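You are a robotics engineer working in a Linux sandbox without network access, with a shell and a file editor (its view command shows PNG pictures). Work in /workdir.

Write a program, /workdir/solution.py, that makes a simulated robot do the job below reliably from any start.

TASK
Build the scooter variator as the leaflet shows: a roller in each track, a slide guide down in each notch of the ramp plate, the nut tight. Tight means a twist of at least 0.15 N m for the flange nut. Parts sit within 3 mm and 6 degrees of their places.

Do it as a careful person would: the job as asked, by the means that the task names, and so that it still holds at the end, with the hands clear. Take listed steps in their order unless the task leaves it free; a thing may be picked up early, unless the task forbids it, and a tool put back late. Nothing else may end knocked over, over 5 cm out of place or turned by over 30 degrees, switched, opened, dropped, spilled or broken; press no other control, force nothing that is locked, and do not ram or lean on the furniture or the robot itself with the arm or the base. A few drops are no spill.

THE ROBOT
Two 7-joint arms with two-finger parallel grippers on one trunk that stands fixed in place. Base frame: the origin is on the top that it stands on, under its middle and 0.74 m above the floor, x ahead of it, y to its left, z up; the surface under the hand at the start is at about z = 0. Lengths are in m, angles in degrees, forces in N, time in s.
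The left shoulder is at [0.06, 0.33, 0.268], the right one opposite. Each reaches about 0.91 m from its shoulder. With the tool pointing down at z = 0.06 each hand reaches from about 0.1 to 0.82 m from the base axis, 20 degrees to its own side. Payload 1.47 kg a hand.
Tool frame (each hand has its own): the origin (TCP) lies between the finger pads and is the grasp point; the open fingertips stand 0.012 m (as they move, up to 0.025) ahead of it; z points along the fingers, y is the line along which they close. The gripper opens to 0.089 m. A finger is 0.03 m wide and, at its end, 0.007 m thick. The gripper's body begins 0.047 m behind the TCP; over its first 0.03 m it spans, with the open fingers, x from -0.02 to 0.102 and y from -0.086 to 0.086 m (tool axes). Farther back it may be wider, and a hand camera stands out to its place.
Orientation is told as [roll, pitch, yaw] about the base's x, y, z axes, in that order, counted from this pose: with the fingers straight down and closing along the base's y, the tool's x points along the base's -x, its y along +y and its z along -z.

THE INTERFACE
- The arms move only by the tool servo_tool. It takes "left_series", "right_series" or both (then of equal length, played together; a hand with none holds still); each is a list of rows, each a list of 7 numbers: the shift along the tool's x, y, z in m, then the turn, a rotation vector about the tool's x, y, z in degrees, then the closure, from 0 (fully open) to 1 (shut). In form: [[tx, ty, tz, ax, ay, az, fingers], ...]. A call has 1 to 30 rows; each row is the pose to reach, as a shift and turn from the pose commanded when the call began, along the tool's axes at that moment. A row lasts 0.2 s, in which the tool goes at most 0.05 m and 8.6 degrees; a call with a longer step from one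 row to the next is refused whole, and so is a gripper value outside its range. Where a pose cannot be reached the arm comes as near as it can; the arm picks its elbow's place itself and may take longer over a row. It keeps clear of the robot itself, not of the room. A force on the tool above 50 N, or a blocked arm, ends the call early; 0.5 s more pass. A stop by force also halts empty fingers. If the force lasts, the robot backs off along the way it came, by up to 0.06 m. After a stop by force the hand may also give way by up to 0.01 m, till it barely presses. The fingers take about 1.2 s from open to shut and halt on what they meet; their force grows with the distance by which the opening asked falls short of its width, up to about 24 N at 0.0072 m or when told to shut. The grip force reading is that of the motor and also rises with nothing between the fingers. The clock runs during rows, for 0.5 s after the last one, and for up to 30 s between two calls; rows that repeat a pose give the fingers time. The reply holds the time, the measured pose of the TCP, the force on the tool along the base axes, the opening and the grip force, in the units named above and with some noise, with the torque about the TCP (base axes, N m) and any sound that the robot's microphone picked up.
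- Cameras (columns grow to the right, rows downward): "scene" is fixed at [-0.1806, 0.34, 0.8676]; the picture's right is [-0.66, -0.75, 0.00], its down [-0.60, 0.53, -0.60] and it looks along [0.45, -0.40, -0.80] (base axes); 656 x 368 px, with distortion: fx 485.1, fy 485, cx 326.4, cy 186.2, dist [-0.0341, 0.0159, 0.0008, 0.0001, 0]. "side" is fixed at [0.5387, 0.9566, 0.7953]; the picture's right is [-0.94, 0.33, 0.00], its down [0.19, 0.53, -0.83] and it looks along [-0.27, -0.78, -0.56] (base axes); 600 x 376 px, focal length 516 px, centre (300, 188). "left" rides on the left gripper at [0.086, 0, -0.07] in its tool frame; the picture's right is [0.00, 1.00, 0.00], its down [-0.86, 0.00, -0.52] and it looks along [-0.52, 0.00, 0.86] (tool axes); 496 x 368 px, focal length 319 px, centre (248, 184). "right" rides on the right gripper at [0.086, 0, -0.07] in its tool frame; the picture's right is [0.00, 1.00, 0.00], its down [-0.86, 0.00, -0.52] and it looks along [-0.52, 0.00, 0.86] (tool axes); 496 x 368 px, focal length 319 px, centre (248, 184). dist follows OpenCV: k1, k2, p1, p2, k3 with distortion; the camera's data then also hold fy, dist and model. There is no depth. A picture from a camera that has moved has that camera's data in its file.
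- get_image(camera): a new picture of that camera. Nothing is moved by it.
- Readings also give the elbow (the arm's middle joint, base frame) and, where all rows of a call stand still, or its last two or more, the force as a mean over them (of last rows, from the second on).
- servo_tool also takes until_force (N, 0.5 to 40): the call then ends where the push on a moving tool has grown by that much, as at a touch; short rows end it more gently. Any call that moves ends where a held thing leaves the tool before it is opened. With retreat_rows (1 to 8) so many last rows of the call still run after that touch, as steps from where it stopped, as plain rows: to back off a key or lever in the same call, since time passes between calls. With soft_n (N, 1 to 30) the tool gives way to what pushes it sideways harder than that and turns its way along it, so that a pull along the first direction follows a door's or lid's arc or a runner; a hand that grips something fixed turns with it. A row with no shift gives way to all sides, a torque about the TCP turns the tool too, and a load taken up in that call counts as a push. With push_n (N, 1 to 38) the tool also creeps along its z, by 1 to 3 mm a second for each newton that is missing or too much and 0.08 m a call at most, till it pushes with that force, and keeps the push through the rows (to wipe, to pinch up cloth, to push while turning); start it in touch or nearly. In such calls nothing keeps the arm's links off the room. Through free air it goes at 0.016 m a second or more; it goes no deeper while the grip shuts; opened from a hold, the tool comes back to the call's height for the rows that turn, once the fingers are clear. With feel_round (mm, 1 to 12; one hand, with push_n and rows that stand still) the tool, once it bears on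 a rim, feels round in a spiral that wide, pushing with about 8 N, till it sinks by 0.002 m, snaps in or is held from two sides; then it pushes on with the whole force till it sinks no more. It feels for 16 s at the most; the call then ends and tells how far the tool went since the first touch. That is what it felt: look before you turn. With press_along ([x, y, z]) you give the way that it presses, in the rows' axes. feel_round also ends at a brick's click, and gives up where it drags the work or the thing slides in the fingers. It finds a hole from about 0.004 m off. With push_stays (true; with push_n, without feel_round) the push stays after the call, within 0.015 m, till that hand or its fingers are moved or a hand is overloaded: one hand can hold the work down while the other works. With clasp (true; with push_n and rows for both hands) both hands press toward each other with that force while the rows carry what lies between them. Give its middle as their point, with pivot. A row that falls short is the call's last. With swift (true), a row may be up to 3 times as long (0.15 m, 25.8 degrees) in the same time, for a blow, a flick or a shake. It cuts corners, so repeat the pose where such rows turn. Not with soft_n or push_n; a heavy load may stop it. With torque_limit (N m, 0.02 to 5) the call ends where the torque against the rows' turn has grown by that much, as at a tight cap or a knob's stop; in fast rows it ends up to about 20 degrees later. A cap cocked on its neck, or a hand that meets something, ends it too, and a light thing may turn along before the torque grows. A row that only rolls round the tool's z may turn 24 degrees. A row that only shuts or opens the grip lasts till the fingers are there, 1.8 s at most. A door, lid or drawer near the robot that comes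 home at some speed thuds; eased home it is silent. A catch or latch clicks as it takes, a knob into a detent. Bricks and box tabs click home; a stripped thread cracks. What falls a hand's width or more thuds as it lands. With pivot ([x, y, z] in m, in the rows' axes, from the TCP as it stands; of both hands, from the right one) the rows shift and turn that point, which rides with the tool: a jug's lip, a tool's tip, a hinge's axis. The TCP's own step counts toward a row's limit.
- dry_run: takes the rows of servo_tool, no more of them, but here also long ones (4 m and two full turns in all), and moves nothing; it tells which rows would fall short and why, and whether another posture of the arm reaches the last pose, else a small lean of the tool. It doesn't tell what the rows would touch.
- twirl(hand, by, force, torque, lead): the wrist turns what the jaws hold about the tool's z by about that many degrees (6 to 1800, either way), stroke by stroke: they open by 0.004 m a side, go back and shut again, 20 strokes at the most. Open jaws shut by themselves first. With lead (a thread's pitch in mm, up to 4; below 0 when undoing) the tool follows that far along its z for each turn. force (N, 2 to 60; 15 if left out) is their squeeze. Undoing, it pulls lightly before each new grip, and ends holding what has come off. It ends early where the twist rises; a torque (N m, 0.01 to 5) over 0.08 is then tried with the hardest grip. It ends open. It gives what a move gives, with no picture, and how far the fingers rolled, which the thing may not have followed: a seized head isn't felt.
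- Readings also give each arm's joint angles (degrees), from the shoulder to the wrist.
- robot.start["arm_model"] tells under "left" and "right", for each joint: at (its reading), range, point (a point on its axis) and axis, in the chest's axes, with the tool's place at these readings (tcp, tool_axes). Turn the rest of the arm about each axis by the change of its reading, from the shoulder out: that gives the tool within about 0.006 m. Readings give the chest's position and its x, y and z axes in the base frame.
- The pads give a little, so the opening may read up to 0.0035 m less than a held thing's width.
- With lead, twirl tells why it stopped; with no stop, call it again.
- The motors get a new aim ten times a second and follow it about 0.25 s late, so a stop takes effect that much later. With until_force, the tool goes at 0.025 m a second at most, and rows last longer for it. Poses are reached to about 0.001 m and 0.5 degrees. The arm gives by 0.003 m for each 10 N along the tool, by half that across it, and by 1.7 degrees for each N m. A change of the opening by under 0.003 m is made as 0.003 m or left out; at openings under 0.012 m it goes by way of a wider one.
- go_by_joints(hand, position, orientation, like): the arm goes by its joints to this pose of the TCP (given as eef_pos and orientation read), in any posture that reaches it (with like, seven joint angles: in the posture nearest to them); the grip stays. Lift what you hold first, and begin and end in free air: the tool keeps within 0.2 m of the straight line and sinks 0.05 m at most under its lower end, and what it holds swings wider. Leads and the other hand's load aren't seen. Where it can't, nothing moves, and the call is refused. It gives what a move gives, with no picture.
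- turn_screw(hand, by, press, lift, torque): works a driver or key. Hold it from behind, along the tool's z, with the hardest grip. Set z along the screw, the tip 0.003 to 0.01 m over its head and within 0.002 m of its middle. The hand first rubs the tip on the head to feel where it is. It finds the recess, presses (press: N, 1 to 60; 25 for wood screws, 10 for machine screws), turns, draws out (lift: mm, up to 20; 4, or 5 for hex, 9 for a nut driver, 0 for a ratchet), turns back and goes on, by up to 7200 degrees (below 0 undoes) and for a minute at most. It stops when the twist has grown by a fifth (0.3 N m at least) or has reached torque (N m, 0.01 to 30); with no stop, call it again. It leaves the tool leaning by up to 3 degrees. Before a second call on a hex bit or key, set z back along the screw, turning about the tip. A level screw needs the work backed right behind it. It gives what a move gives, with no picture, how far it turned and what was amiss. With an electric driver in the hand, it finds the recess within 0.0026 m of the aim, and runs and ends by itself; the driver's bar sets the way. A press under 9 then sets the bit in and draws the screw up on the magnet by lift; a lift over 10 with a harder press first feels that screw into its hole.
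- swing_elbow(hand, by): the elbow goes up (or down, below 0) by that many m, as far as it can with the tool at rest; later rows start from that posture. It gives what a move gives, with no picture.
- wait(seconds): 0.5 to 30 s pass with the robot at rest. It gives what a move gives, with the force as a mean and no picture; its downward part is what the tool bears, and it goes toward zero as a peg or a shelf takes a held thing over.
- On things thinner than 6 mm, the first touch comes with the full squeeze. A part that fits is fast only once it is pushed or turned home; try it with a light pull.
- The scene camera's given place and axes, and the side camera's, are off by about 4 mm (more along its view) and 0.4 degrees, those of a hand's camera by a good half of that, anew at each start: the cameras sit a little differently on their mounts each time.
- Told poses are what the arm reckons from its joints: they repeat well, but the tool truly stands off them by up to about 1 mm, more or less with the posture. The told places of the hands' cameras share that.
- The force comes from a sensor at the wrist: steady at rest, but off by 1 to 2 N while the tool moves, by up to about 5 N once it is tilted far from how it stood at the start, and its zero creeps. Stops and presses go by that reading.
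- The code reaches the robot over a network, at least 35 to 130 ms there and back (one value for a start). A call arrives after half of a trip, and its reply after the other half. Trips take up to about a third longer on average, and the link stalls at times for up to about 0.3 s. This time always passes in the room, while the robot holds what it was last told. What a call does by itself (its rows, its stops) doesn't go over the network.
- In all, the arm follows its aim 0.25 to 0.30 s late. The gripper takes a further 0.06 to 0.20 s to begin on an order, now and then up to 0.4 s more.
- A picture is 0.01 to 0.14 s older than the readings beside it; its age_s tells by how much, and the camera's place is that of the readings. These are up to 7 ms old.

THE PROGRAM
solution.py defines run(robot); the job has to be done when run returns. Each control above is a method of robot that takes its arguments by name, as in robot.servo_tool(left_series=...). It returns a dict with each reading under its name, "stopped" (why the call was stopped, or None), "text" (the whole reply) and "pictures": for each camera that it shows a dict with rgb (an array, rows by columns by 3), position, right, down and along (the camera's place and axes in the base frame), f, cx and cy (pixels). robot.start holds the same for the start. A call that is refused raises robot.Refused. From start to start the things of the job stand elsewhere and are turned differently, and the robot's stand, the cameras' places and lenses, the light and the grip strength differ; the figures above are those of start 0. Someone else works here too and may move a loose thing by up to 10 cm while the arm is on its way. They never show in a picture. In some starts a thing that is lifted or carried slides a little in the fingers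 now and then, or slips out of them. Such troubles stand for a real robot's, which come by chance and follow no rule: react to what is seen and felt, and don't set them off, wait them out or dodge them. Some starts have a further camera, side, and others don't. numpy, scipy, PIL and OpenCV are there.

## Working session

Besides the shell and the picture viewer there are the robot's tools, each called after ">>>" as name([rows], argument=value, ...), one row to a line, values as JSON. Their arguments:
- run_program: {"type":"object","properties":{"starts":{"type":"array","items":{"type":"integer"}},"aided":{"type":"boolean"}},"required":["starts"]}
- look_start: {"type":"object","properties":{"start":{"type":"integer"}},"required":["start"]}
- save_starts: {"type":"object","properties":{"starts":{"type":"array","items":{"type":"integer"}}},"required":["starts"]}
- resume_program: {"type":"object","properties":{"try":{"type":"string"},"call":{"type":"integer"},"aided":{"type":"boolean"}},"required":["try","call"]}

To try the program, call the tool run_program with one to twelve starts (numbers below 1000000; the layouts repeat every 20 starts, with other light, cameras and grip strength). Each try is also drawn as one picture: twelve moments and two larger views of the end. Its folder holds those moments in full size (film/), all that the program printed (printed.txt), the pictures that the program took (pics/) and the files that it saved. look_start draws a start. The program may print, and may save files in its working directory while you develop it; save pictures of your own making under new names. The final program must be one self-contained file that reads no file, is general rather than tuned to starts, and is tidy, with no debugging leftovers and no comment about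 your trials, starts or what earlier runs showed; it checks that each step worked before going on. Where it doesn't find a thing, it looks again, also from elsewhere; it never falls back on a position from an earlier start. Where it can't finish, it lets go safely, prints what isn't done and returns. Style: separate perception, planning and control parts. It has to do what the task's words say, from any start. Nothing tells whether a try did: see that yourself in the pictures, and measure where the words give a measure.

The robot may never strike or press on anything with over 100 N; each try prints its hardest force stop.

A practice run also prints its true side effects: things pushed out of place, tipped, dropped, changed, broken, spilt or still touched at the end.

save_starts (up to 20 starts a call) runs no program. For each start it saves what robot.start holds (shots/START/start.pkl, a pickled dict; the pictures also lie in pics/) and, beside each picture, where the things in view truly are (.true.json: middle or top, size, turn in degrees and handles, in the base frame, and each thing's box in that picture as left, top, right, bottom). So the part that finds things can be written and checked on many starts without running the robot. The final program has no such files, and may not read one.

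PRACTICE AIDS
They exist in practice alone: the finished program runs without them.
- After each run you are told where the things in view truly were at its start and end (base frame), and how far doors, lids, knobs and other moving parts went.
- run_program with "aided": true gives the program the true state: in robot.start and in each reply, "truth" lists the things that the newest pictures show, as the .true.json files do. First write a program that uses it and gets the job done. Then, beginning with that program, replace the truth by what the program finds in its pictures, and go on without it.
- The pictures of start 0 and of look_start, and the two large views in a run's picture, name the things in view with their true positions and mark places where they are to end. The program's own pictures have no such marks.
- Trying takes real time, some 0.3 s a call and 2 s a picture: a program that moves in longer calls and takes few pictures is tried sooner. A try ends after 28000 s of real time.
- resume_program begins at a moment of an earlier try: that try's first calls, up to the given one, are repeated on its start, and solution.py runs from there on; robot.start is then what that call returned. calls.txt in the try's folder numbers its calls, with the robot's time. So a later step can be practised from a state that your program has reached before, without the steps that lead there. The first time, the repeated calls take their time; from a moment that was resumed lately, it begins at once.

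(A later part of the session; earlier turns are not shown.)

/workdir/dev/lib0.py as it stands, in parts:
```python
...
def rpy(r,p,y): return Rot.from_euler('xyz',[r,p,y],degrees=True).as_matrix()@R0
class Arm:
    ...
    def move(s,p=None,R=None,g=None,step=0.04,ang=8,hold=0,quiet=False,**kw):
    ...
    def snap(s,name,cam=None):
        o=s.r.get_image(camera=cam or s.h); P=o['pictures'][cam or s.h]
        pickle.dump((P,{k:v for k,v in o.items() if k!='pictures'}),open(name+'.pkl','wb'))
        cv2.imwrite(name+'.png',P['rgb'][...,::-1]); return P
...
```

View /workdir/tmp/a.png

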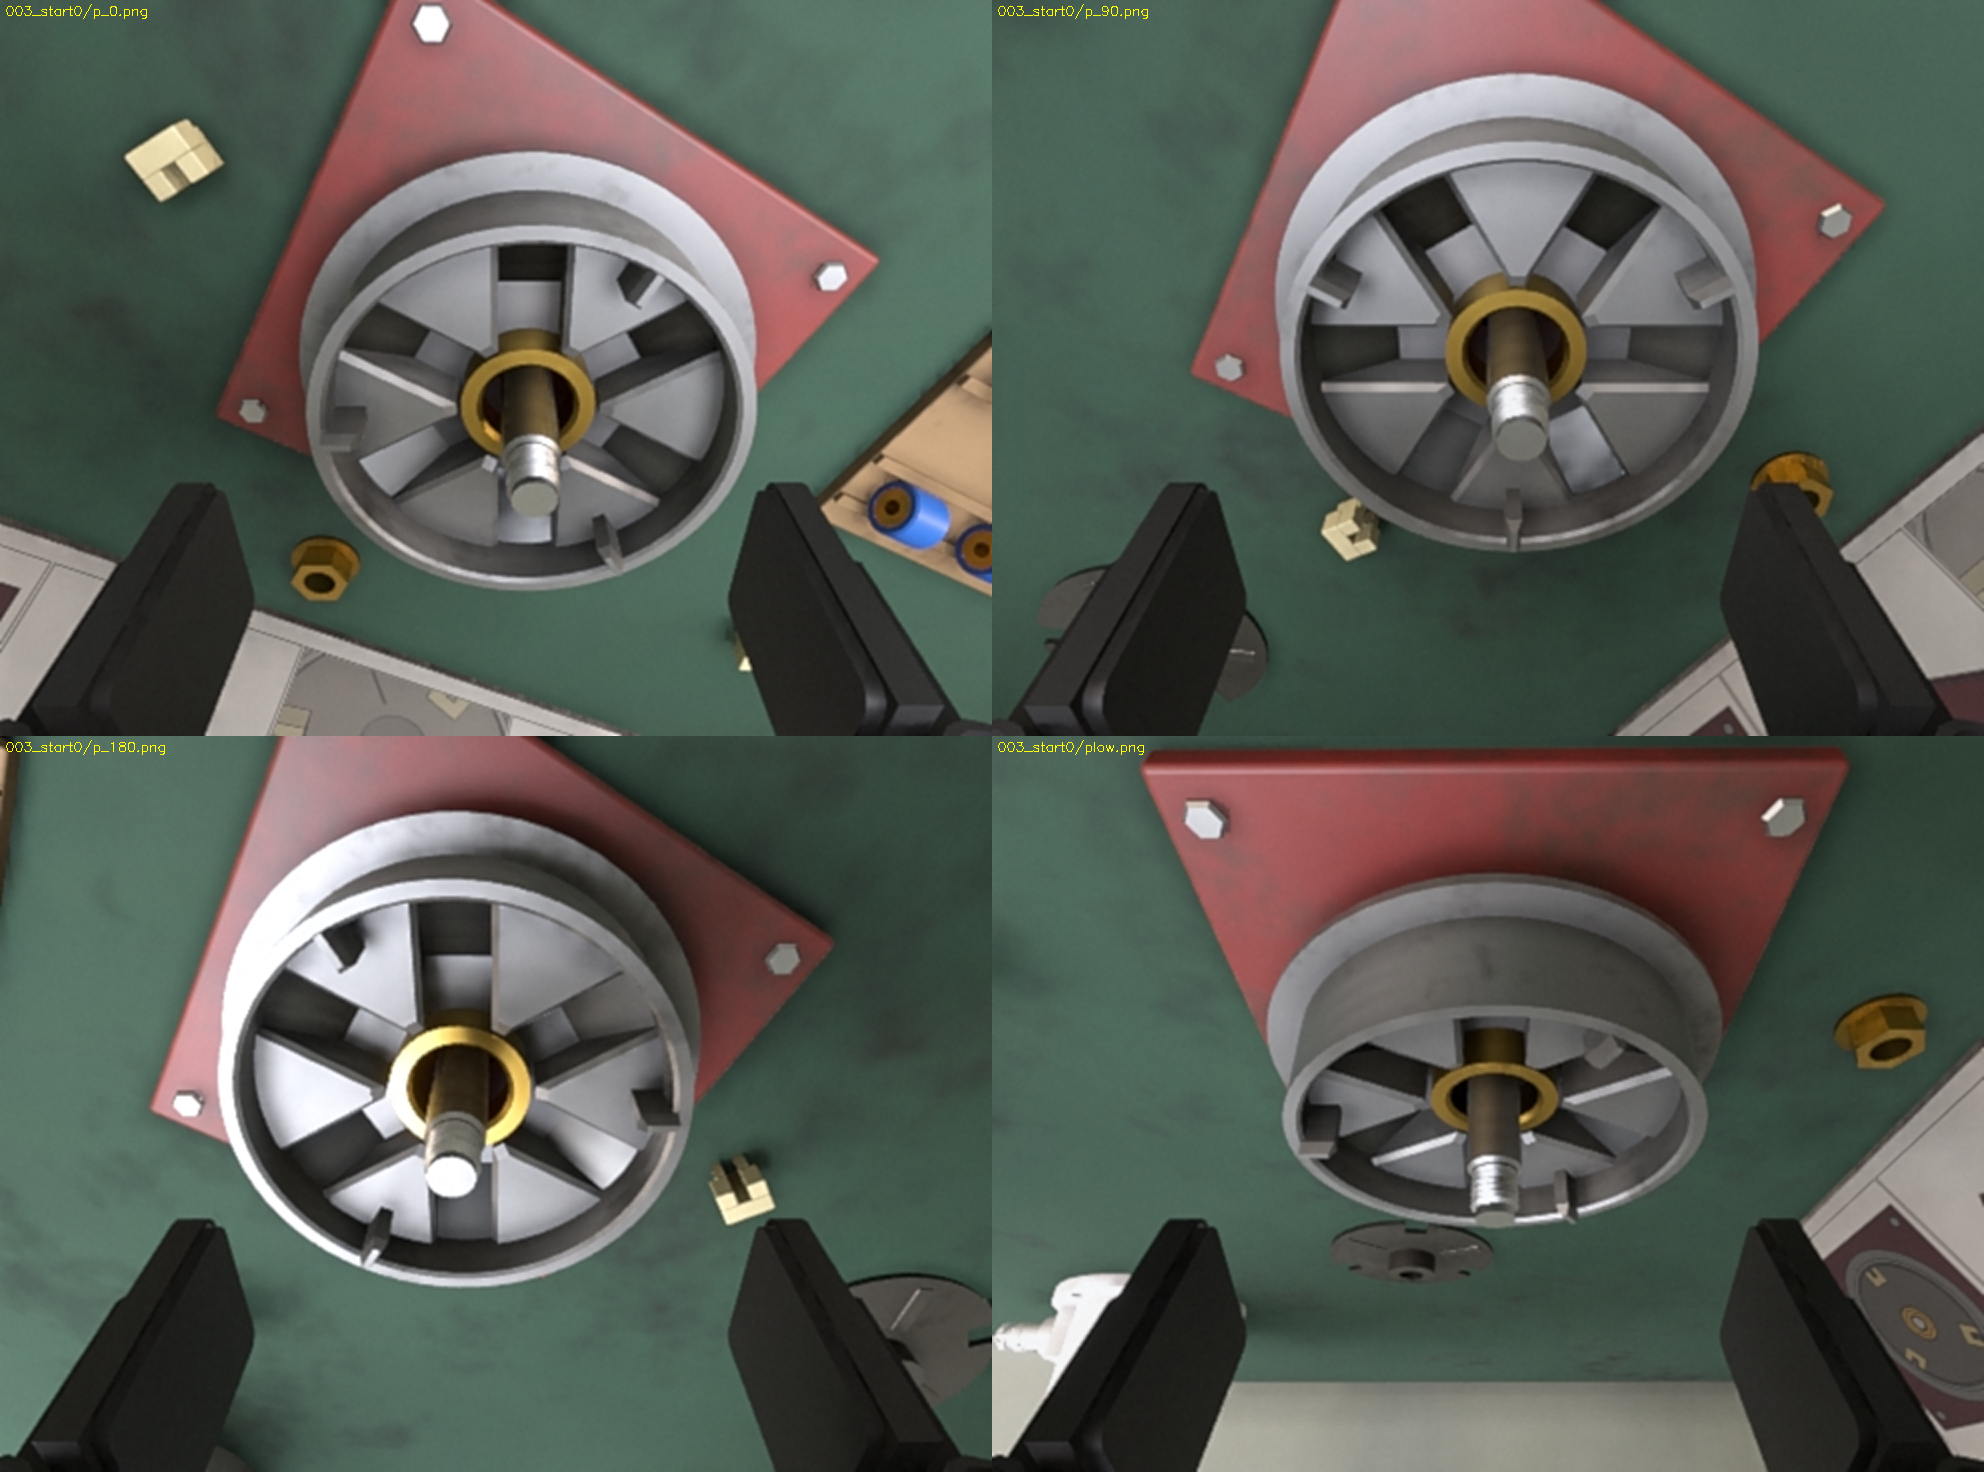

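View /workdir/tmp/b.png

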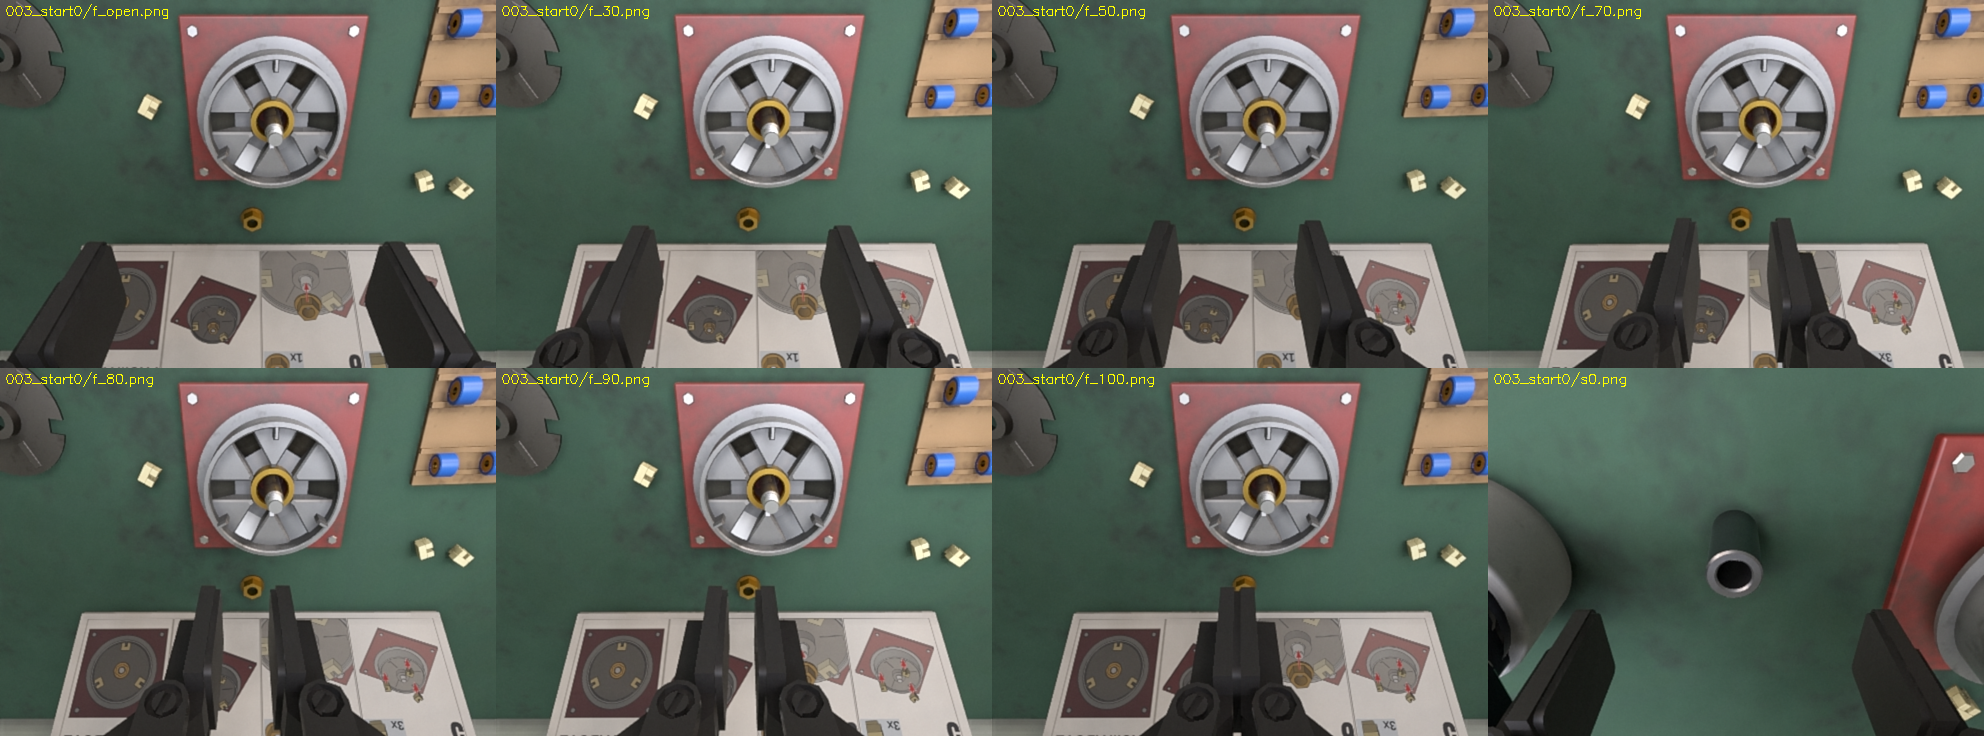

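View /workdir/tmp/c.png

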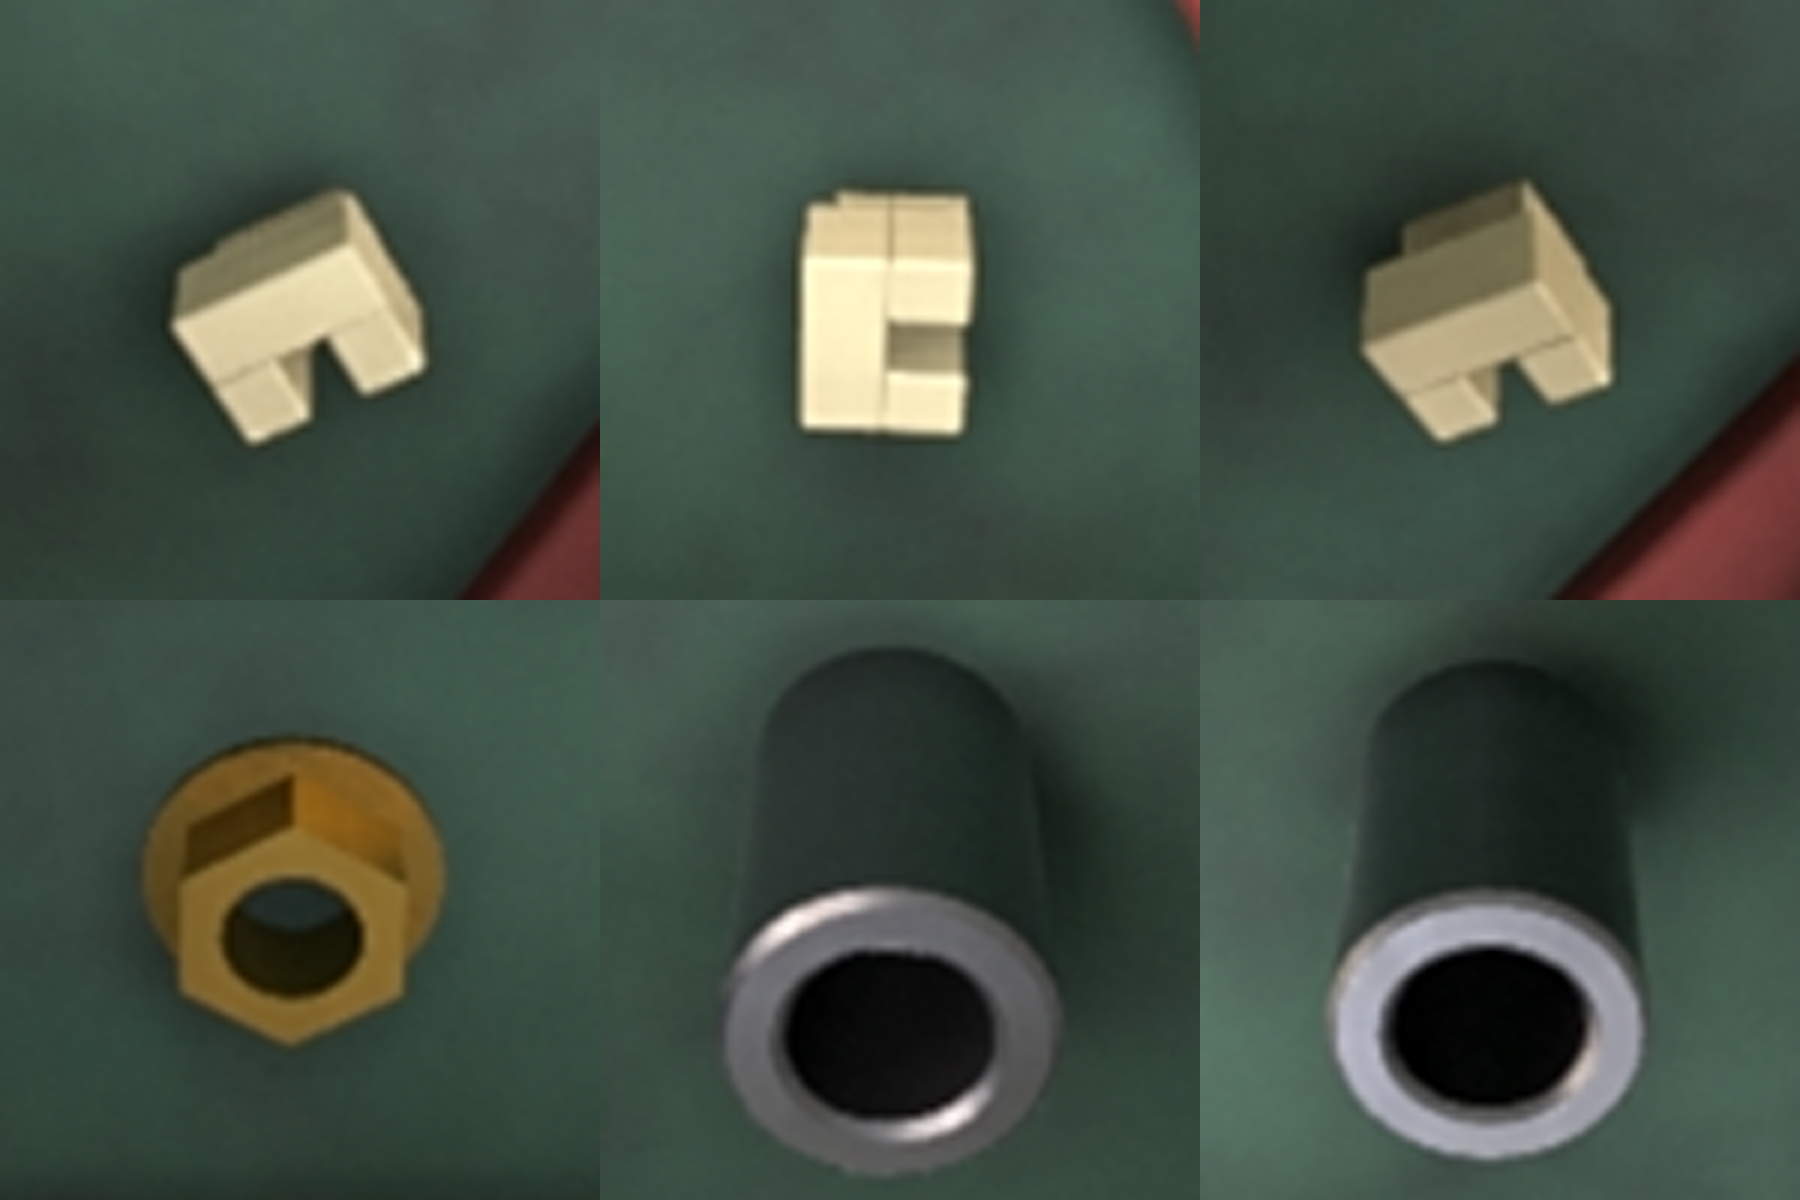

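```bash
cd /workdir; cat > dev/geo.py <<'E'
import numpy as np, cv2, pickle
from scipy.spatial.transform import Rotation as Rot
from scipy.optimize import least_squares
from scipy.ndimage import map_coordinates
def load(f): return pickle.load(open(f,'rb'))[0]
def camRT(P,corr=np.zeros(6)):
    R=np.array([P['right'],P['down'],P['along']]).T
    u,_,v=np.linalg.svd(R); R=u@v
    return R@Rot.from_rotvec(corr[3:6]).as_matrix(), np.array(P['position'])+R@corr[:3]
def proj(P,X,corr=np.zeros(6),off=0):
    R,c=camRT(P,corr); q=(X-c)@R
    return q[...,:2]/q[...,2:]*P['f']+[P['cx']+off,P['cy']+off]
def ray(P,uv,corr=np.zeros(6),off=0):
    R,c=camRT(P,corr); d=R@np.array([(uv[0]-P['cx']-off)/P['f'],(uv[1]-P['cy']-off)/P['f'],1]); return c,d/np.linalg.norm(d)
def tri(obs,corr=np.zeros(6),off=0):
    A=np.zeros((3,3));b=np.zeros(3)
    for P,uv in obs:
        c,d=ray(P,uv,corr,off); M=np.eye(3)-np.outer(d,d); A+=M;b+=M@c
    X=np.linalg.solve(A,b); return X,[np.linalg.norm(proj(P,X,corr,off)-uv).round(2) for P,uv in obs]
E
cat > tmp/t1.py <<'E'
import sys; sys.path.insert(0,'dev')
from geo import *
d='runs/003_start0/'; d2='runs/002_start0/'
V={n:load(d+n+'.pkl') for n in ['p_0','p_90','p_180','plow']}; V.update({n:load(d2+n+'.pkl') for n in ['top0','top1','obl0']})
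O={'p_0':(0,0),'p_90':(992,0),'p_180':(0,736),'plow':(992,736),'top0':(0,0),'top1':(992,0),'obl0':(0,736)}
def ob(n,x,y): return (V[n],(np.array([x,y])-O[n]+0.5)/2-0.5)
pts={
'shaft':[ob('p_0',533,497),ob('p_90',1521,438),ob('p_180',451,1174),ob('top0',551,390),ob('top1',1567,398),ob('obl0',561,1209)],
'bolt_nr':[ob('p_0',432,22),ob('top0',356,205),ob('top1',1309,161),ob('obl0',302,852)],
'bolt_nl':[ob('p_0',831,277),ob('top0',713,204),ob('top1',1766,158),ob('obl0',797,850),ob('p_90',1229,368),ob('plow',1205,821)],
'bolt_fl':[ob('top0',715,561),ob('p_90',1835,222),ob('p_180',187,1104),ob('plow',1784,818)],
'bolt_fr':[ob('top0',358,562),ob('top1',1313,617),ob('p_0',253,411),ob('p_180',783,959)],
}
def res(c):
    r=[]
    for k,o in pts.items():
        X,_=tri(o,c)
        for P,uv in o: r+=list(proj(P,X,c)-uv)
    return np.r_[r,c[:3]/0.004*0.3,c[3:]/0.005*0.3]
s=least_squares(res,np.zeros(6),x_scale=0.001); print(s.x.round(5),np.degrees(s.x[3:]))
for k,o in pts.items(): print(k,*tri(o,s.x))
E
python3 tmp/t1.py
```

```text
[-0.00511 -0.08746  0.03354 -0.28841  0.00483  0.0723 ] [-16.52488521   0.2765649    4.14263207]
shaft [ 0.28863446 -0.01199311  0.00894219] [np.float64(35.39), np.float64(16.77), np.float64(25.46), np.float64(15.25), np.float64(46.14), np.float64(25.16)]
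bolt_nr [ 0.21337855 -0.07537704 -0.02257338] [np.float64(30.21), np.float64(3.83), np.float64(21.24), np.float64(18.92)]
bolt_nl [ 0.22584646  0.0359158  -0.01196595] [np.float64(19.93), np.float64(14.4), np.float64(35.44), np.float64(18.93), np.float64(122.44), np.float64(107.76)]
bolt_fl [0.33635798 0.06458451 0.00092905] [np.float64(35.59), np.float64(21.17), np.float64(64.35), np.float64(85.46)]
bolt_fr [ 0.36882733 -0.09412876 -0.04787277] [np.float64(7.96), np.float64(14.87), np.float64(13.2), np.float64(24.77)]
```

```bash
cd /workdir; cat >> tmp/t1.py <<'E'
print()
print(tri(pts['shaft']))
for k,X in dict(nr=[0.238,-0.085,0.011],nl=[0.238,0.045,0.011],fl=[0.368,0.045,0.011],fr=[0.368,-0.085,0.011]).items():
    print(k,{n:(proj(V[n],np.array(X))*2+O[n]).round() for n in V})
E
python3 tmp/t1.py | tail -5
```

```text
(array([ 0.30439726, -0.01021335,  0.07410567]), [np.float64(1.96), np.float64(0.09), np.float64(2.53), np.float64(0.95), np.float64(2.13), np.float64(1.05)])
nr {'p_0': array([396.,  -9.]), 'p_90': array([1211.,  395.]), 'p_180': array([ 558., 1277.]), 'plow': array([1327., 1146.]), 'top0': array([327., 200.]), 'top1': array([1272.,  155.]), 'obl0': array([260., 846.])}
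nl {'p_0': array([818., 260.]), 'p_90': array([1387.,  -20.]), 'p_180': array([ 214., 1129.]), 'plow': array([1208.,  865.]), 'top0': array([690., 199.]), 'top1': array([1734.,  153.]), 'obl0': array([766., 845.])}
fl {'p_0': array([564., 547.]), 'p_90': array([1811.,  254.]), 'p_180': array([389., 714.]), 'plow': array([1768.,  863.]), 'top0': array([692., 561.]), 'top1': array([1737.,  616.]), 'obl0': array([ 689., 1229.])}
fr {'p_0': array([222., 401.]), 'p_90': array([1555.,  543.]), 'p_180': array([813., 988.]), 'plow': array([1651., 1145.]), 'top0': array([329., 563.]), 'top1': array([1274.,  618.]), 'obl0': array([ 329., 1230.])}
```

```bash
cd /workdir; python3 - <<'E'
s=open('tmp/t1.py').read()
s=s.replace("ob('obl0',302,852)]","ob('obl0',302,852),ob('p_90',1229,368)]").replace("ob('p_90',1229,368),ob('plow',1205,821)]","ob('p_180',187,1104),ob('plow',1205,821)]").replace("ob('p_90',1835,222),ob('p_180',187,1104),","ob('p_90',1835,222),")
s=s[:s.index('print()')]
s+='''
c=s.x
for k,o in dict(
 basec_nr=[ob('top0',331,179),ob('top1',1278,127),ob('obl0',261,804),ob('p_90',1191,373)],
 basec_nl=[ob('top0',738,177),ob('top1',1797,126),ob('obl0',842,803),ob('p_0',878,260),ob('p_180',151,1108)],
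 ribtip=[ob('top0',544,235),ob('top1',1556,185),ob('obl0',565,995)],
 ribout=[ob('top0',544,209),ob('top1',1556,149),ob('obl0',566,959)],
 kneeR=[ob('top0',446,362),ob('top1',1422,360),ob('obl0',439,1101)],
 kneeR2=[ob('top0',446,409),ob('top1',1422,422),ob('obl0',440,1126)],
 wallin=[ob('top0',478,414),ob('top1',1469,432),ob('obl0',476,1157)],
 wallout=[ob('top0',386,415),ob('top1',1340,433),ob('obl0',368,1158)],
 ).items(): print(k,*tri(o,c))
'''
open('tmp/t1.py','w').write(s)
E
python3 tmp/t1.py | sed 's/np.float64//g'
```

```text
[ 0.00069  0.00162  0.00336  0.00129 -0.00039  0.00045] [ 0.07398312 -0.02254982  0.0259924 ]
shaft [ 0.30502269 -0.01023024  0.07534511] [(0.47), (0.34), (0.39), (0.79), (0.37), (0.63)]
bolt_nr [ 0.24168615 -0.07332153  0.01042457] [(0.45), (0.41), (0.27), (0.49), (0.18)]
bolt_nl [0.24189663 0.05289707 0.01050417] [(0.47), (0.04), (0.65), (0.24), (0.28), (0.51)]
bolt_fl [0.36809339 0.05273636 0.0103403 ] [(0.25), (0.27), (0.1)]
bolt_fr [ 0.36805813 -0.07327933  0.00979473] [(0.46), (0.68), (0.08), (0.17)]
basec_nr [ 0.23132004 -0.08290974  0.00752209] [(0.31), (0.29), (0.75), (0.55)]
basec_nl [0.23147929 0.0633354  0.00655618] [(0.43), (0.74), (0.4), (0.86), (0.43)]
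ribtip [ 0.2624971  -0.01008878  0.05769077] [(0.92), (0.16), (1.09)]
ribout [ 0.2550204  -0.01006691  0.0570716 ] [(0.8), (0.37), (0.74)]
kneeR [ 0.29765372 -0.03913928  0.04126614] [(0.66), (0.25), (0.62)]
kneeR2 [ 0.31271836 -0.04032813  0.02978109] [(0.32), (0.15), (0.35)]
wallin [ 0.31365043 -0.02920253  0.0437645 ] [(0.97), (1.95), (0.55)]
wallout [ 0.31374835 -0.05774113  0.04380878] [(0.41), (1.1), (1.31)]
```

```bash
cd /workdir; cat > dev/fitgeo.py <<'E'
from geo import *
def circle(r,z,n=72,c=(0,0)):
    a=np.arange(n)*2*np.pi/n
    return np.c_[c[0]+r*np.cos(a),c[1]+r*np.sin(a),np.full(n,z)],np.c_[-np.sin(a),np.cos(a),np.zeros(n)]
def line(a,b,n):
    a=np.array(a,float);b=np.array(b,float);t=(np.arange(n)+.5)/n
    return a+t[:,None]*(b-a),np.tile((b-a)/np.linalg.norm(b-a),(n,1))
def rz(a): return Rot.from_euler('z',a,degrees=True).as_matrix()
def turned(e,a): return e[0]@rz(a).T,e[1]@rz(a).T
def cat(es): return np.vstack([e[0] for e in es]),np.vstack([e[1] for e in es])
def search(img,uv,n,k):
    s=np.arange(-k-1,k+1.01,0.5)
    t=np.c_[-n[:,1],n[:,0]]
    pr=0
    for o in (-1,0,1):
        q=uv[:,None]+s[None,:,None]*n[:,None]+o*t[:,None]
        pr=pr+np.stack([map_coordinates(img[...,c],[q[...,1],q[...,0]],order=1,mode='nearest') for c in range(3)],-1)/3
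    g=np.linalg.norm(pr[:,2:]-pr[:,:-2],axis=-1); s=s[1:-1]
    pk=(g[:,1:-1]>=g[:,:-2])&(g[:,1:-1]>g[:,2:])
    sc=np.where(pk,g[:,1:-1]*np.exp(-0.5*(s[1:-1]/k)**2),0)
    i=sc.argmax(1)+1; r=np.arange(len(uv))
    a,b,c=g[r,i-1],g[r,i],g[r,i+1]
    d=s[i]+0.25*np.clip((a-c)/np.minimum(a-2*b+c,-1e-6),-1,1)
    return d,sc.max(1)
def fit(views,model,par,free,visible,ks=(4,3,2,1.5,1.5),corr=None,freecorr=True,off=0):
    corr=np.zeros(6) if corr is None else corr.copy()
    for k in ks:
        X,T=model(par); obs=[]
        for P in views:
            R,c=camRT(P,corr); uv=proj(P,X,corr,off); t=proj(P,X+T*1e-4,corr,off)-uv; t/=np.linalg.norm(t,axis=1)[:,None]+1e-12; n=np.c_[t[:,1],-t[:,0]]
            ok=visible(par,X,c)&(uv[:,0]>4)&(uv[:,0]<492)&(uv[:,1]>4)&(uv[:,1]<364)&~((uv[:,1]>236)&(abs(uv[:,0]-248)>110))
            d,g=search(P['rgb'].astype(np.float32),uv[ok],n[ok],k); m=g>6
            obs.append((P,np.where(ok)[0][m],(uv[ok]+d[:,None]*n[ok])[m],n[ok][m]))
        def res(x):
            p=dict(par); p.update({f:par[f]+v for f,v in zip(free,x[6:])}); X,_=model(p); cc=corr+x[:6]*freecorr
            return np.concatenate([((proj(P,X[i],cc,off)-uv)*n).sum(1) for P,i,uv,n in obs]+[x[6:]*10,x[:6]*10])
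        s=least_squares(res,np.zeros(6+len(free)),loss='cauchy',f_scale=0.4,x_scale=1e-3)
        corr=corr+s.x[:6]*freecorr; par=dict(par); par.update({f:par[f]+v for f,v in zip(free,s.x[6:])})
    print('med res',np.median(abs(s.fun)),len(s.fun))
    return par,corr
def overlay(P,X,ok,corr,scale=3,off=0):
    im=cv2.resize(P['rgb'][...,::-1],None,fx=scale,fy=scale,interpolation=cv2.INTER_CUBIC)
    for u in (proj(P,X[ok],corr,off)+0.5)*scale-0.5: cv2.circle(im,tuple((u*16).astype(int)),20,(0,0,255),-1,cv2.LINE_AA,4)
    return im
E
cat > tmp/t2.py <<'E'
import sys; sys.path.insert(0,'dev')
from fitgeo import *
d='runs/003_start0/'; d2='runs/002_start0/'
V=[load(d+f'p_{a}.pkl') for a in range(0,211,30)]+[load(d+'plow.pkl'),load(d+'f_open.pkl')]+[load(d2+n+'.pkl') for n in ['top0','top1','obl0']]
par=dict(x=0.305,y=-0.0102,yaw=0.,hb=0.073,zb=0.0075,rf=0.061,zf=0.026,ro=0.0535,ri=0.050,zr=0.0572,rbo=0.0165,rbi=0.0125,zbu=0.042,rs=0.006,zs=0.0753,tw=0.0085,zw=0.0438,rk=0.030,zk=0.029,rr=0.0425,wr=0.0012,zrib=0.0572,zroot=0.028)
def model(p):
    es=[]
    h=p['hb']
    for a in range(0,360,90): es.append(turned(line([h,-h,p['zb']],[h,h,p['zb']],30),a))
    es+=[circle(p['rf'],p['zf']),circle(p['ro'],p['zr']),circle(p['ri'],p['zr']),circle(p['rbo'],p['zbu'],36),circle(p['rbi'],p['zbu'],36),circle(p['rs'],p['zs'],24),circle(p['ro'],p['zroot'])]
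    for a in range(30,390,60):
        for s in (1,-1): es.append(turned(line([0.021,s*p['tw'],p['zw']],[0.046,s*p['tw'],p['zw']],10),a))
        es.append(turned(line([p['rk'],-0.007,p['zk']],[p['rk'],0.007,p['zk']],7),a))
    for a in (180,60,300):
        for s in (1,-1): es.append(turned(line([p['rr'],s*p['wr'],p['zrib']],[0.049,s*p['wr'],p['zrib']],5),a))
        es.append(turned(line([p['rr'],-0.001,p['zrib']],[p['rr'],0.001,p['zrib']],2),a))
        for s in (1,-1): es.append(turned(line([p['rr'],s*p['wr'],p['zw']+.002],[p['rr'],s*p['wr'],p['zrib']],5),a))
    X,T=turned(cat(es),np.degrees(p['yaw'])); return X+[p['x'],p['y'],0],T
def inside(p,Q):
    Q=(Q-[p['x'],p['y'],0])@rz(np.degrees(p['yaw'])); r=np.hypot(Q[...,0],Q[...,1]); z=Q[...,2]; e=0.0002
    a=np.arctan2(Q[...,1],Q[...,0]); t=r*np.sin((a%(np.pi/3))-np.pi/6)
    b=(a%(2*np.pi/3))-np.pi/3
    return ((r<p['rf']-e)&(z<p['zf']-e)&(z>0.02))|((r<p['ro']-e)&(r>p['ri']+e)&(z<p['zr']-e))|((r<p['rbo']-e)&(r>p['rbi']+e)&(z<p['zbu']-e))|((r<0.0075)&(z<0.062))|((r<p['rs']-e)&(z<p['zs']-e))|((abs(t)>p['tw']+e)&(r<p['ri'])&(r>0.017)&(z<p['zw']-e))|((abs(r*np.sin(b))<p['wr']-e)&(r>p['rr']+e)&(r<p['ri'])&(z<p['zrib']-e))
def visible(p,X,c):
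    d=c-X; d/=np.linalg.norm(d,axis=1)[:,None]
    return ~inside(p,X[:,None]+d[:,None]*np.arange(0.0005,0.12,0.0006)[None,:,None]).any(1)
for off in (-0.5,0):
  p2,corr=fit(V,model,par,list(par),visible,corr=np.array([0.0007,0.0016,0.0034,0.0013,-0.0004,0.0004]),off=off)
  print(off,{k:round(float(v)*1000,2) for k,v in p2.items()},corr.round(5))
X,_=model(p2)
ims=[overlay(V[i],X,visible(p2,X,camRT(V[i],corr)[1]),corr)[60:1000,250:1250] for i in (0,6,8,11)]
cv2.imwrite('tmp/a.png',np.vstack([np.hstack(ims[:2]),np.hstack(ims[2:])]))
E
python3 tmp/t2.py
```

```text
med res 0.22318436400697864 7026
-0.5 {'x': 304.91, 'y': -10.06, 'yaw': 3.38, 'hb': 73.98, 'zb': 7.56, 'rf': 62.35, 'zf': 29.75, 'ro': 53.82, 'ri': 50.66, 'zr': 55.69, 'rbo': 17.56, 'rbi': 13.3, 'zbu': 41.76, 'rs': 5.04, 'zs': 76.57, 'tw': 9.46, 'zw': 43.82, 'rk': 30.66, 'zk': 29.52, 'rr': 43.21, 'wr': 0.92, 'zrib': 58.62, 'zroot': 30.07} [ 2.20e-04  1.06e-03  1.41e-03 -8.00e-05  1.26e-03 -2.54e-03]
med res 0.22487754311264035 7026
0 {'x': 304.9, 'y': -10.07, 'yaw': 3.47, 'hb': 73.94, 'zb': 7.59, 'rf': 62.32, 'zf': 29.76, 'ro': 53.8, 'ri': 50.64, 'zr': 55.69, 'rbo': 17.55, 'rbi': 13.3, 'zbu': 41.73, 'rs': 5.04, 'zs': 76.55, 'tw': 9.46, 'zw': 43.79, 'rk': 30.65, 'zk': 29.49, 'rr': 43.22, 'wr': 0.92, 'zrib': 58.59, 'zroot': 30.09} [ 0.00022  0.00109  0.00145 -0.00139  0.00269 -0.00261]
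```

View /workdir/tmp/a.png

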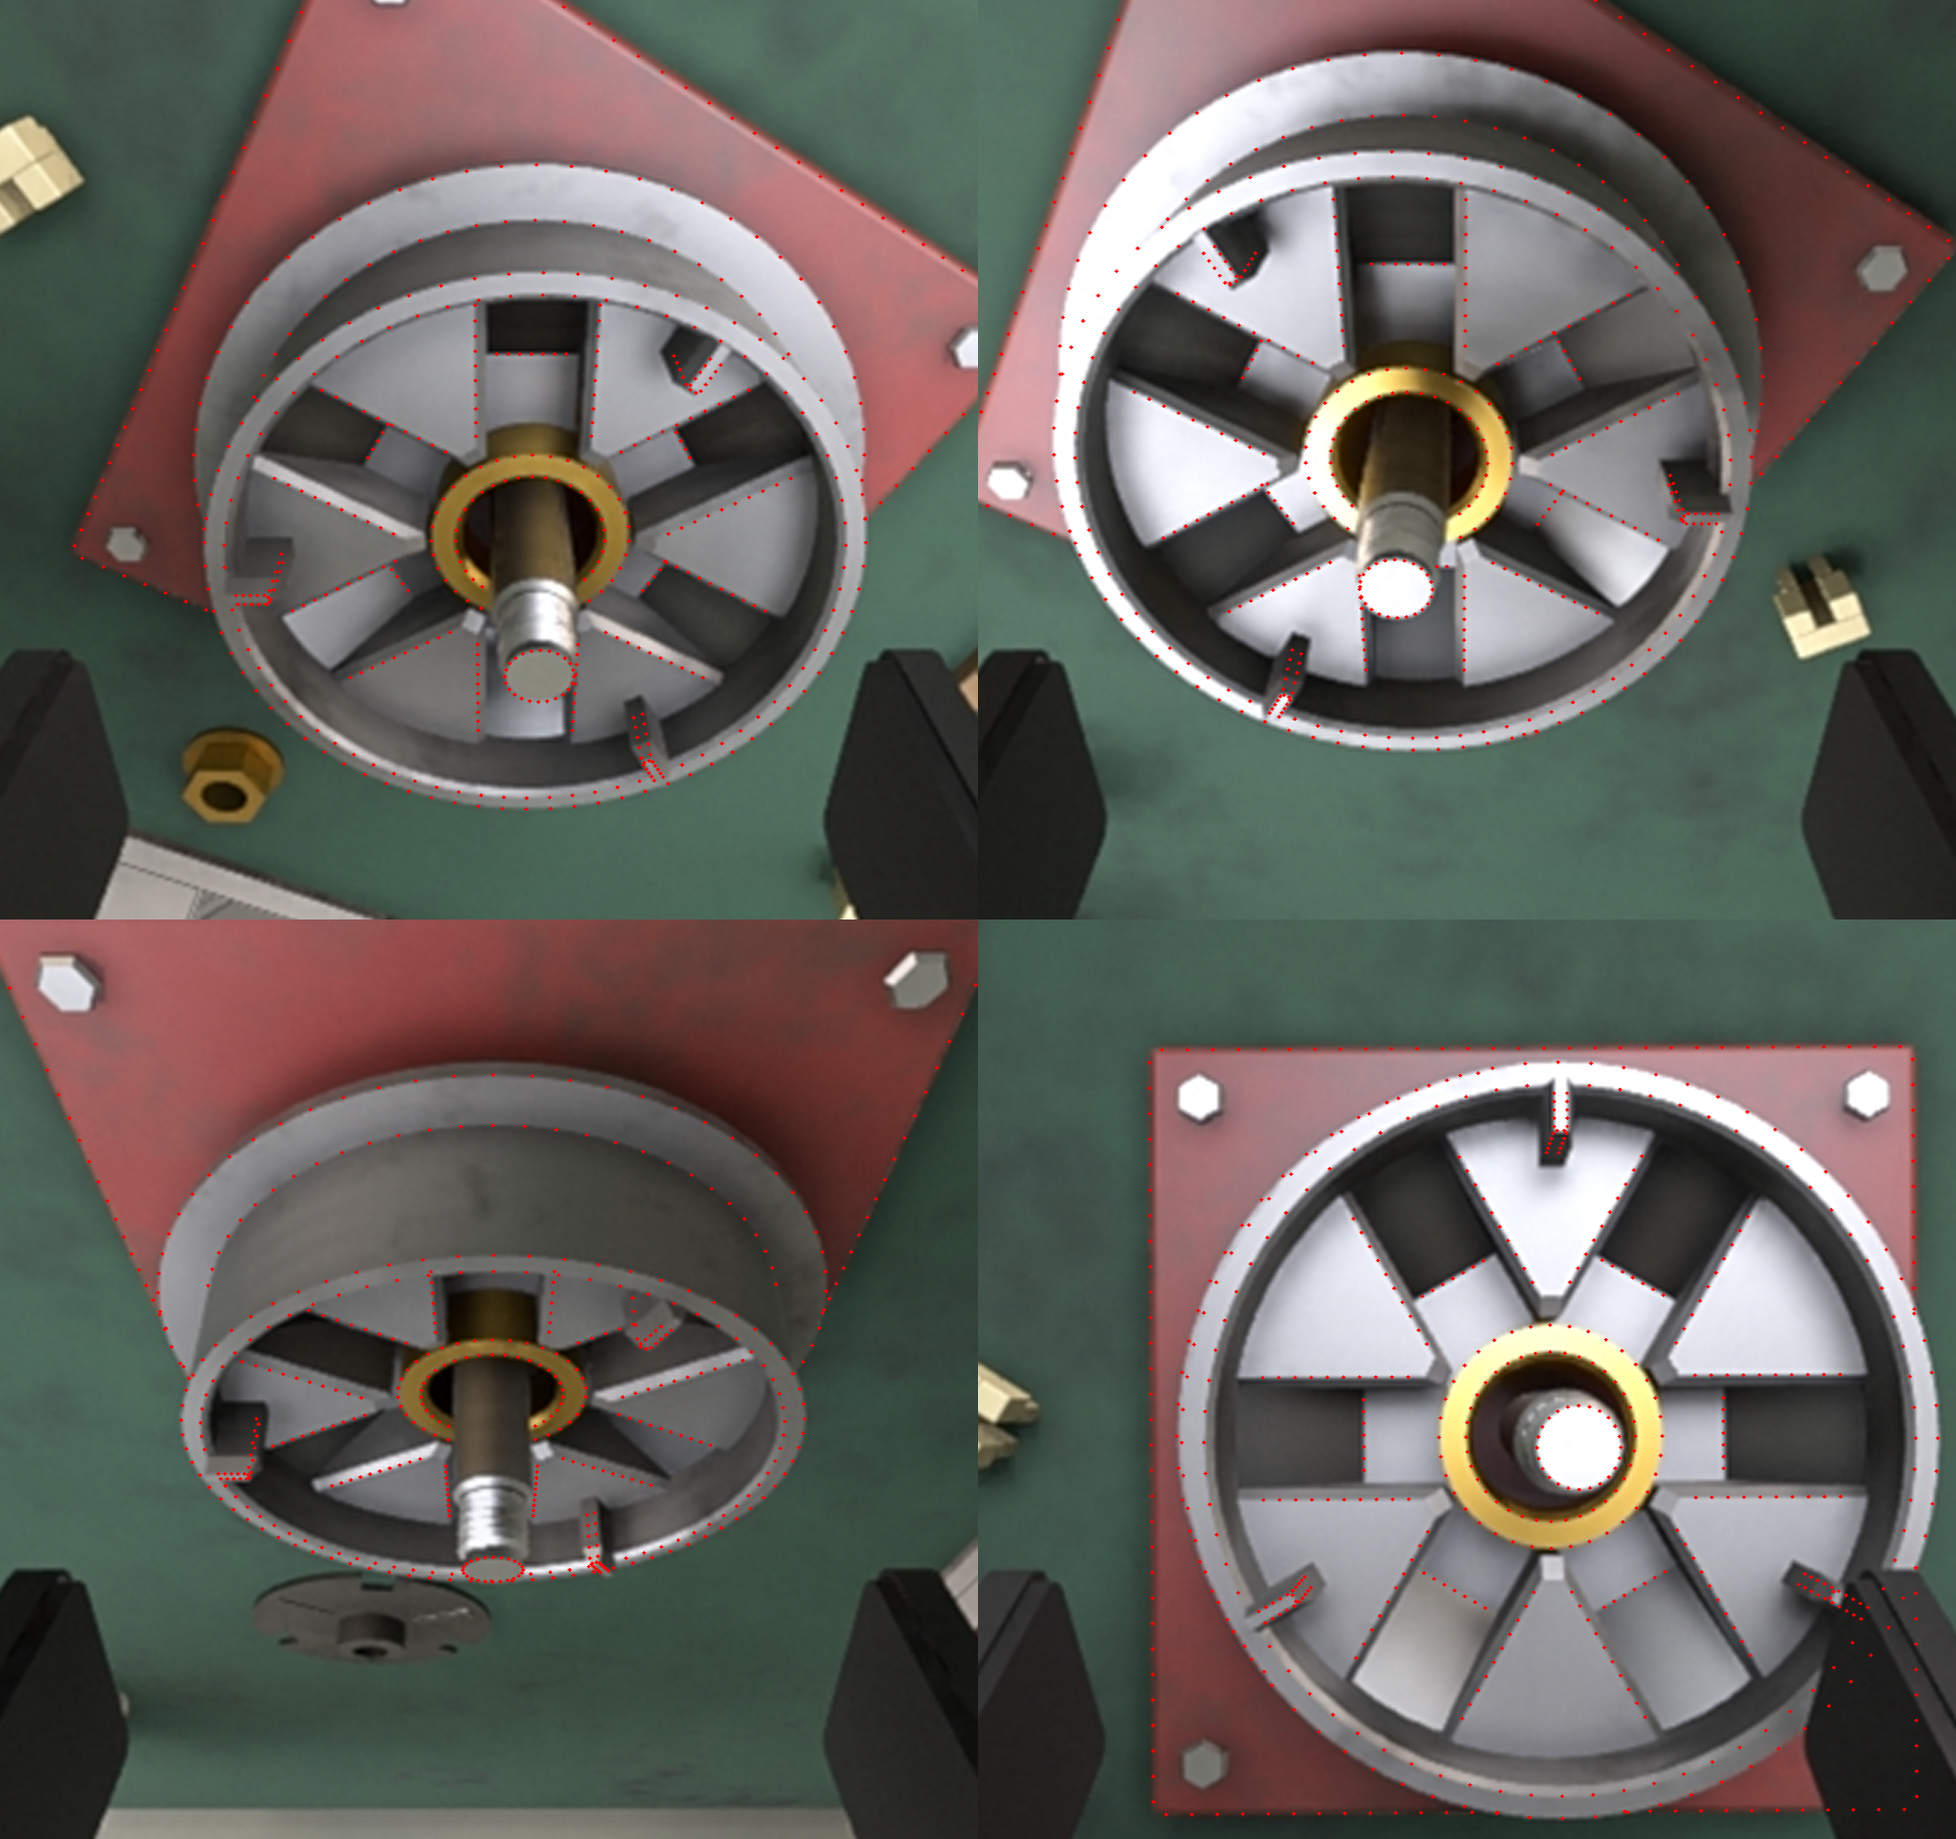

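```bash
cd /workdir; cat > dev/e3.py <<'E'
def tip(w):
    y=0.035465-(0.089-w)/2
    return 0.012+np.sqrt(0.055**2-y*y)-0.042039
def clo(w): return 1-w/0.089
def goto(A,p,yaw,**kw):
    # long way round in yaw
    while abs(yaw-A.yaw)>170:
        A.yaw+=np.sign(yaw-A.yaw)*100; A.move(A.p,rpy(0,0,A.yaw),quiet=True)
    A.yaw=yaw; return A.move(p,rpy(0,0,yaw),**kw)
def pick(A,xy,ztip,yaw,w,name):
    goto(A,[*xy,0.13],yaw,g=clo(w+0.012),quiet=True)
    A.move([*xy,ztip+0.025+0.03],hold=1,quiet=True); A.snap(name+'_pre')
    A.move([*xy,ztip+0.025],step=0.01,hold=1)
    A.move(g=1.0,hold=2); A.snap(name+'_grip')
    A.move([*xy,0.13],step=0.02)
def place(A,xy,ztip,yaw,w,name,above=0.02,F=8):
    goto(A,[*xy,0.14],yaw,quiet=True)
    A.move([*xy,ztip+0.025+above],hold=2); A.snap(name+'_over')
    A.move([*xy,ztip+0.025],step=0.002,until_force=F,hold=2)
    A.snap(name+'_in')
    A.move(g=clo(w+0.005),hold=2)
    A.move([*xy,0.13],step=0.02); A.snap(name+'_done')
def run(robot):
    L=Arm(robot,'left'); R=Arm(robot,'right'); L.yaw=R.yaw=0
    C=np.array([0.305,-0.010])
    L.move([0.3,0.4,0.3])
    pick(R,[0.141,0.016],0.032,-90,0.024,'sleeve')
    place(R,C,0.046,-90,0.024,'sleeve',above=0.07)
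    goto(R,[0.3,-0.3,0.25],0)
    rollers=[[0.235,0.136],[0.233,0.18],[0.232,0.224],[0.292,0.138],[0.291,0.182],[0.289,0.226]]
    for i,xy in enumerate(rollers):
        a=30+60*i; u=np.array([np.cos(np.radians(a)),np.sin(np.radians(a))])
        yaw=a if a<200 else a-180; sgn=1 if a<200 else -1
        pick(L,np.array(xy)+sgn*0.003*np.array([1,0.035]),0.018,2,0.015,f'roller{i}')
        place(L,C+u*0.031,0.046,yaw,0.015,f'roller{i}')
    goto(L,[0.3,0.3,0.25],0)
    pick(R,[0.257,-0.235],0.005,-8,0.026,'plate')
    # notch at 82 -> rib at 60
    place(R,C,0.0545,-30,0.026,'plate',above=0.035)
    goto(R,[0.3,-0.3,0.25],0)
    print(R.snap('x','side') is None, robot.get_image(camera='scene')['truth'])
E
cat dev/lib0.py dev/e3.py > solution.py
```

```text
(no output)
```

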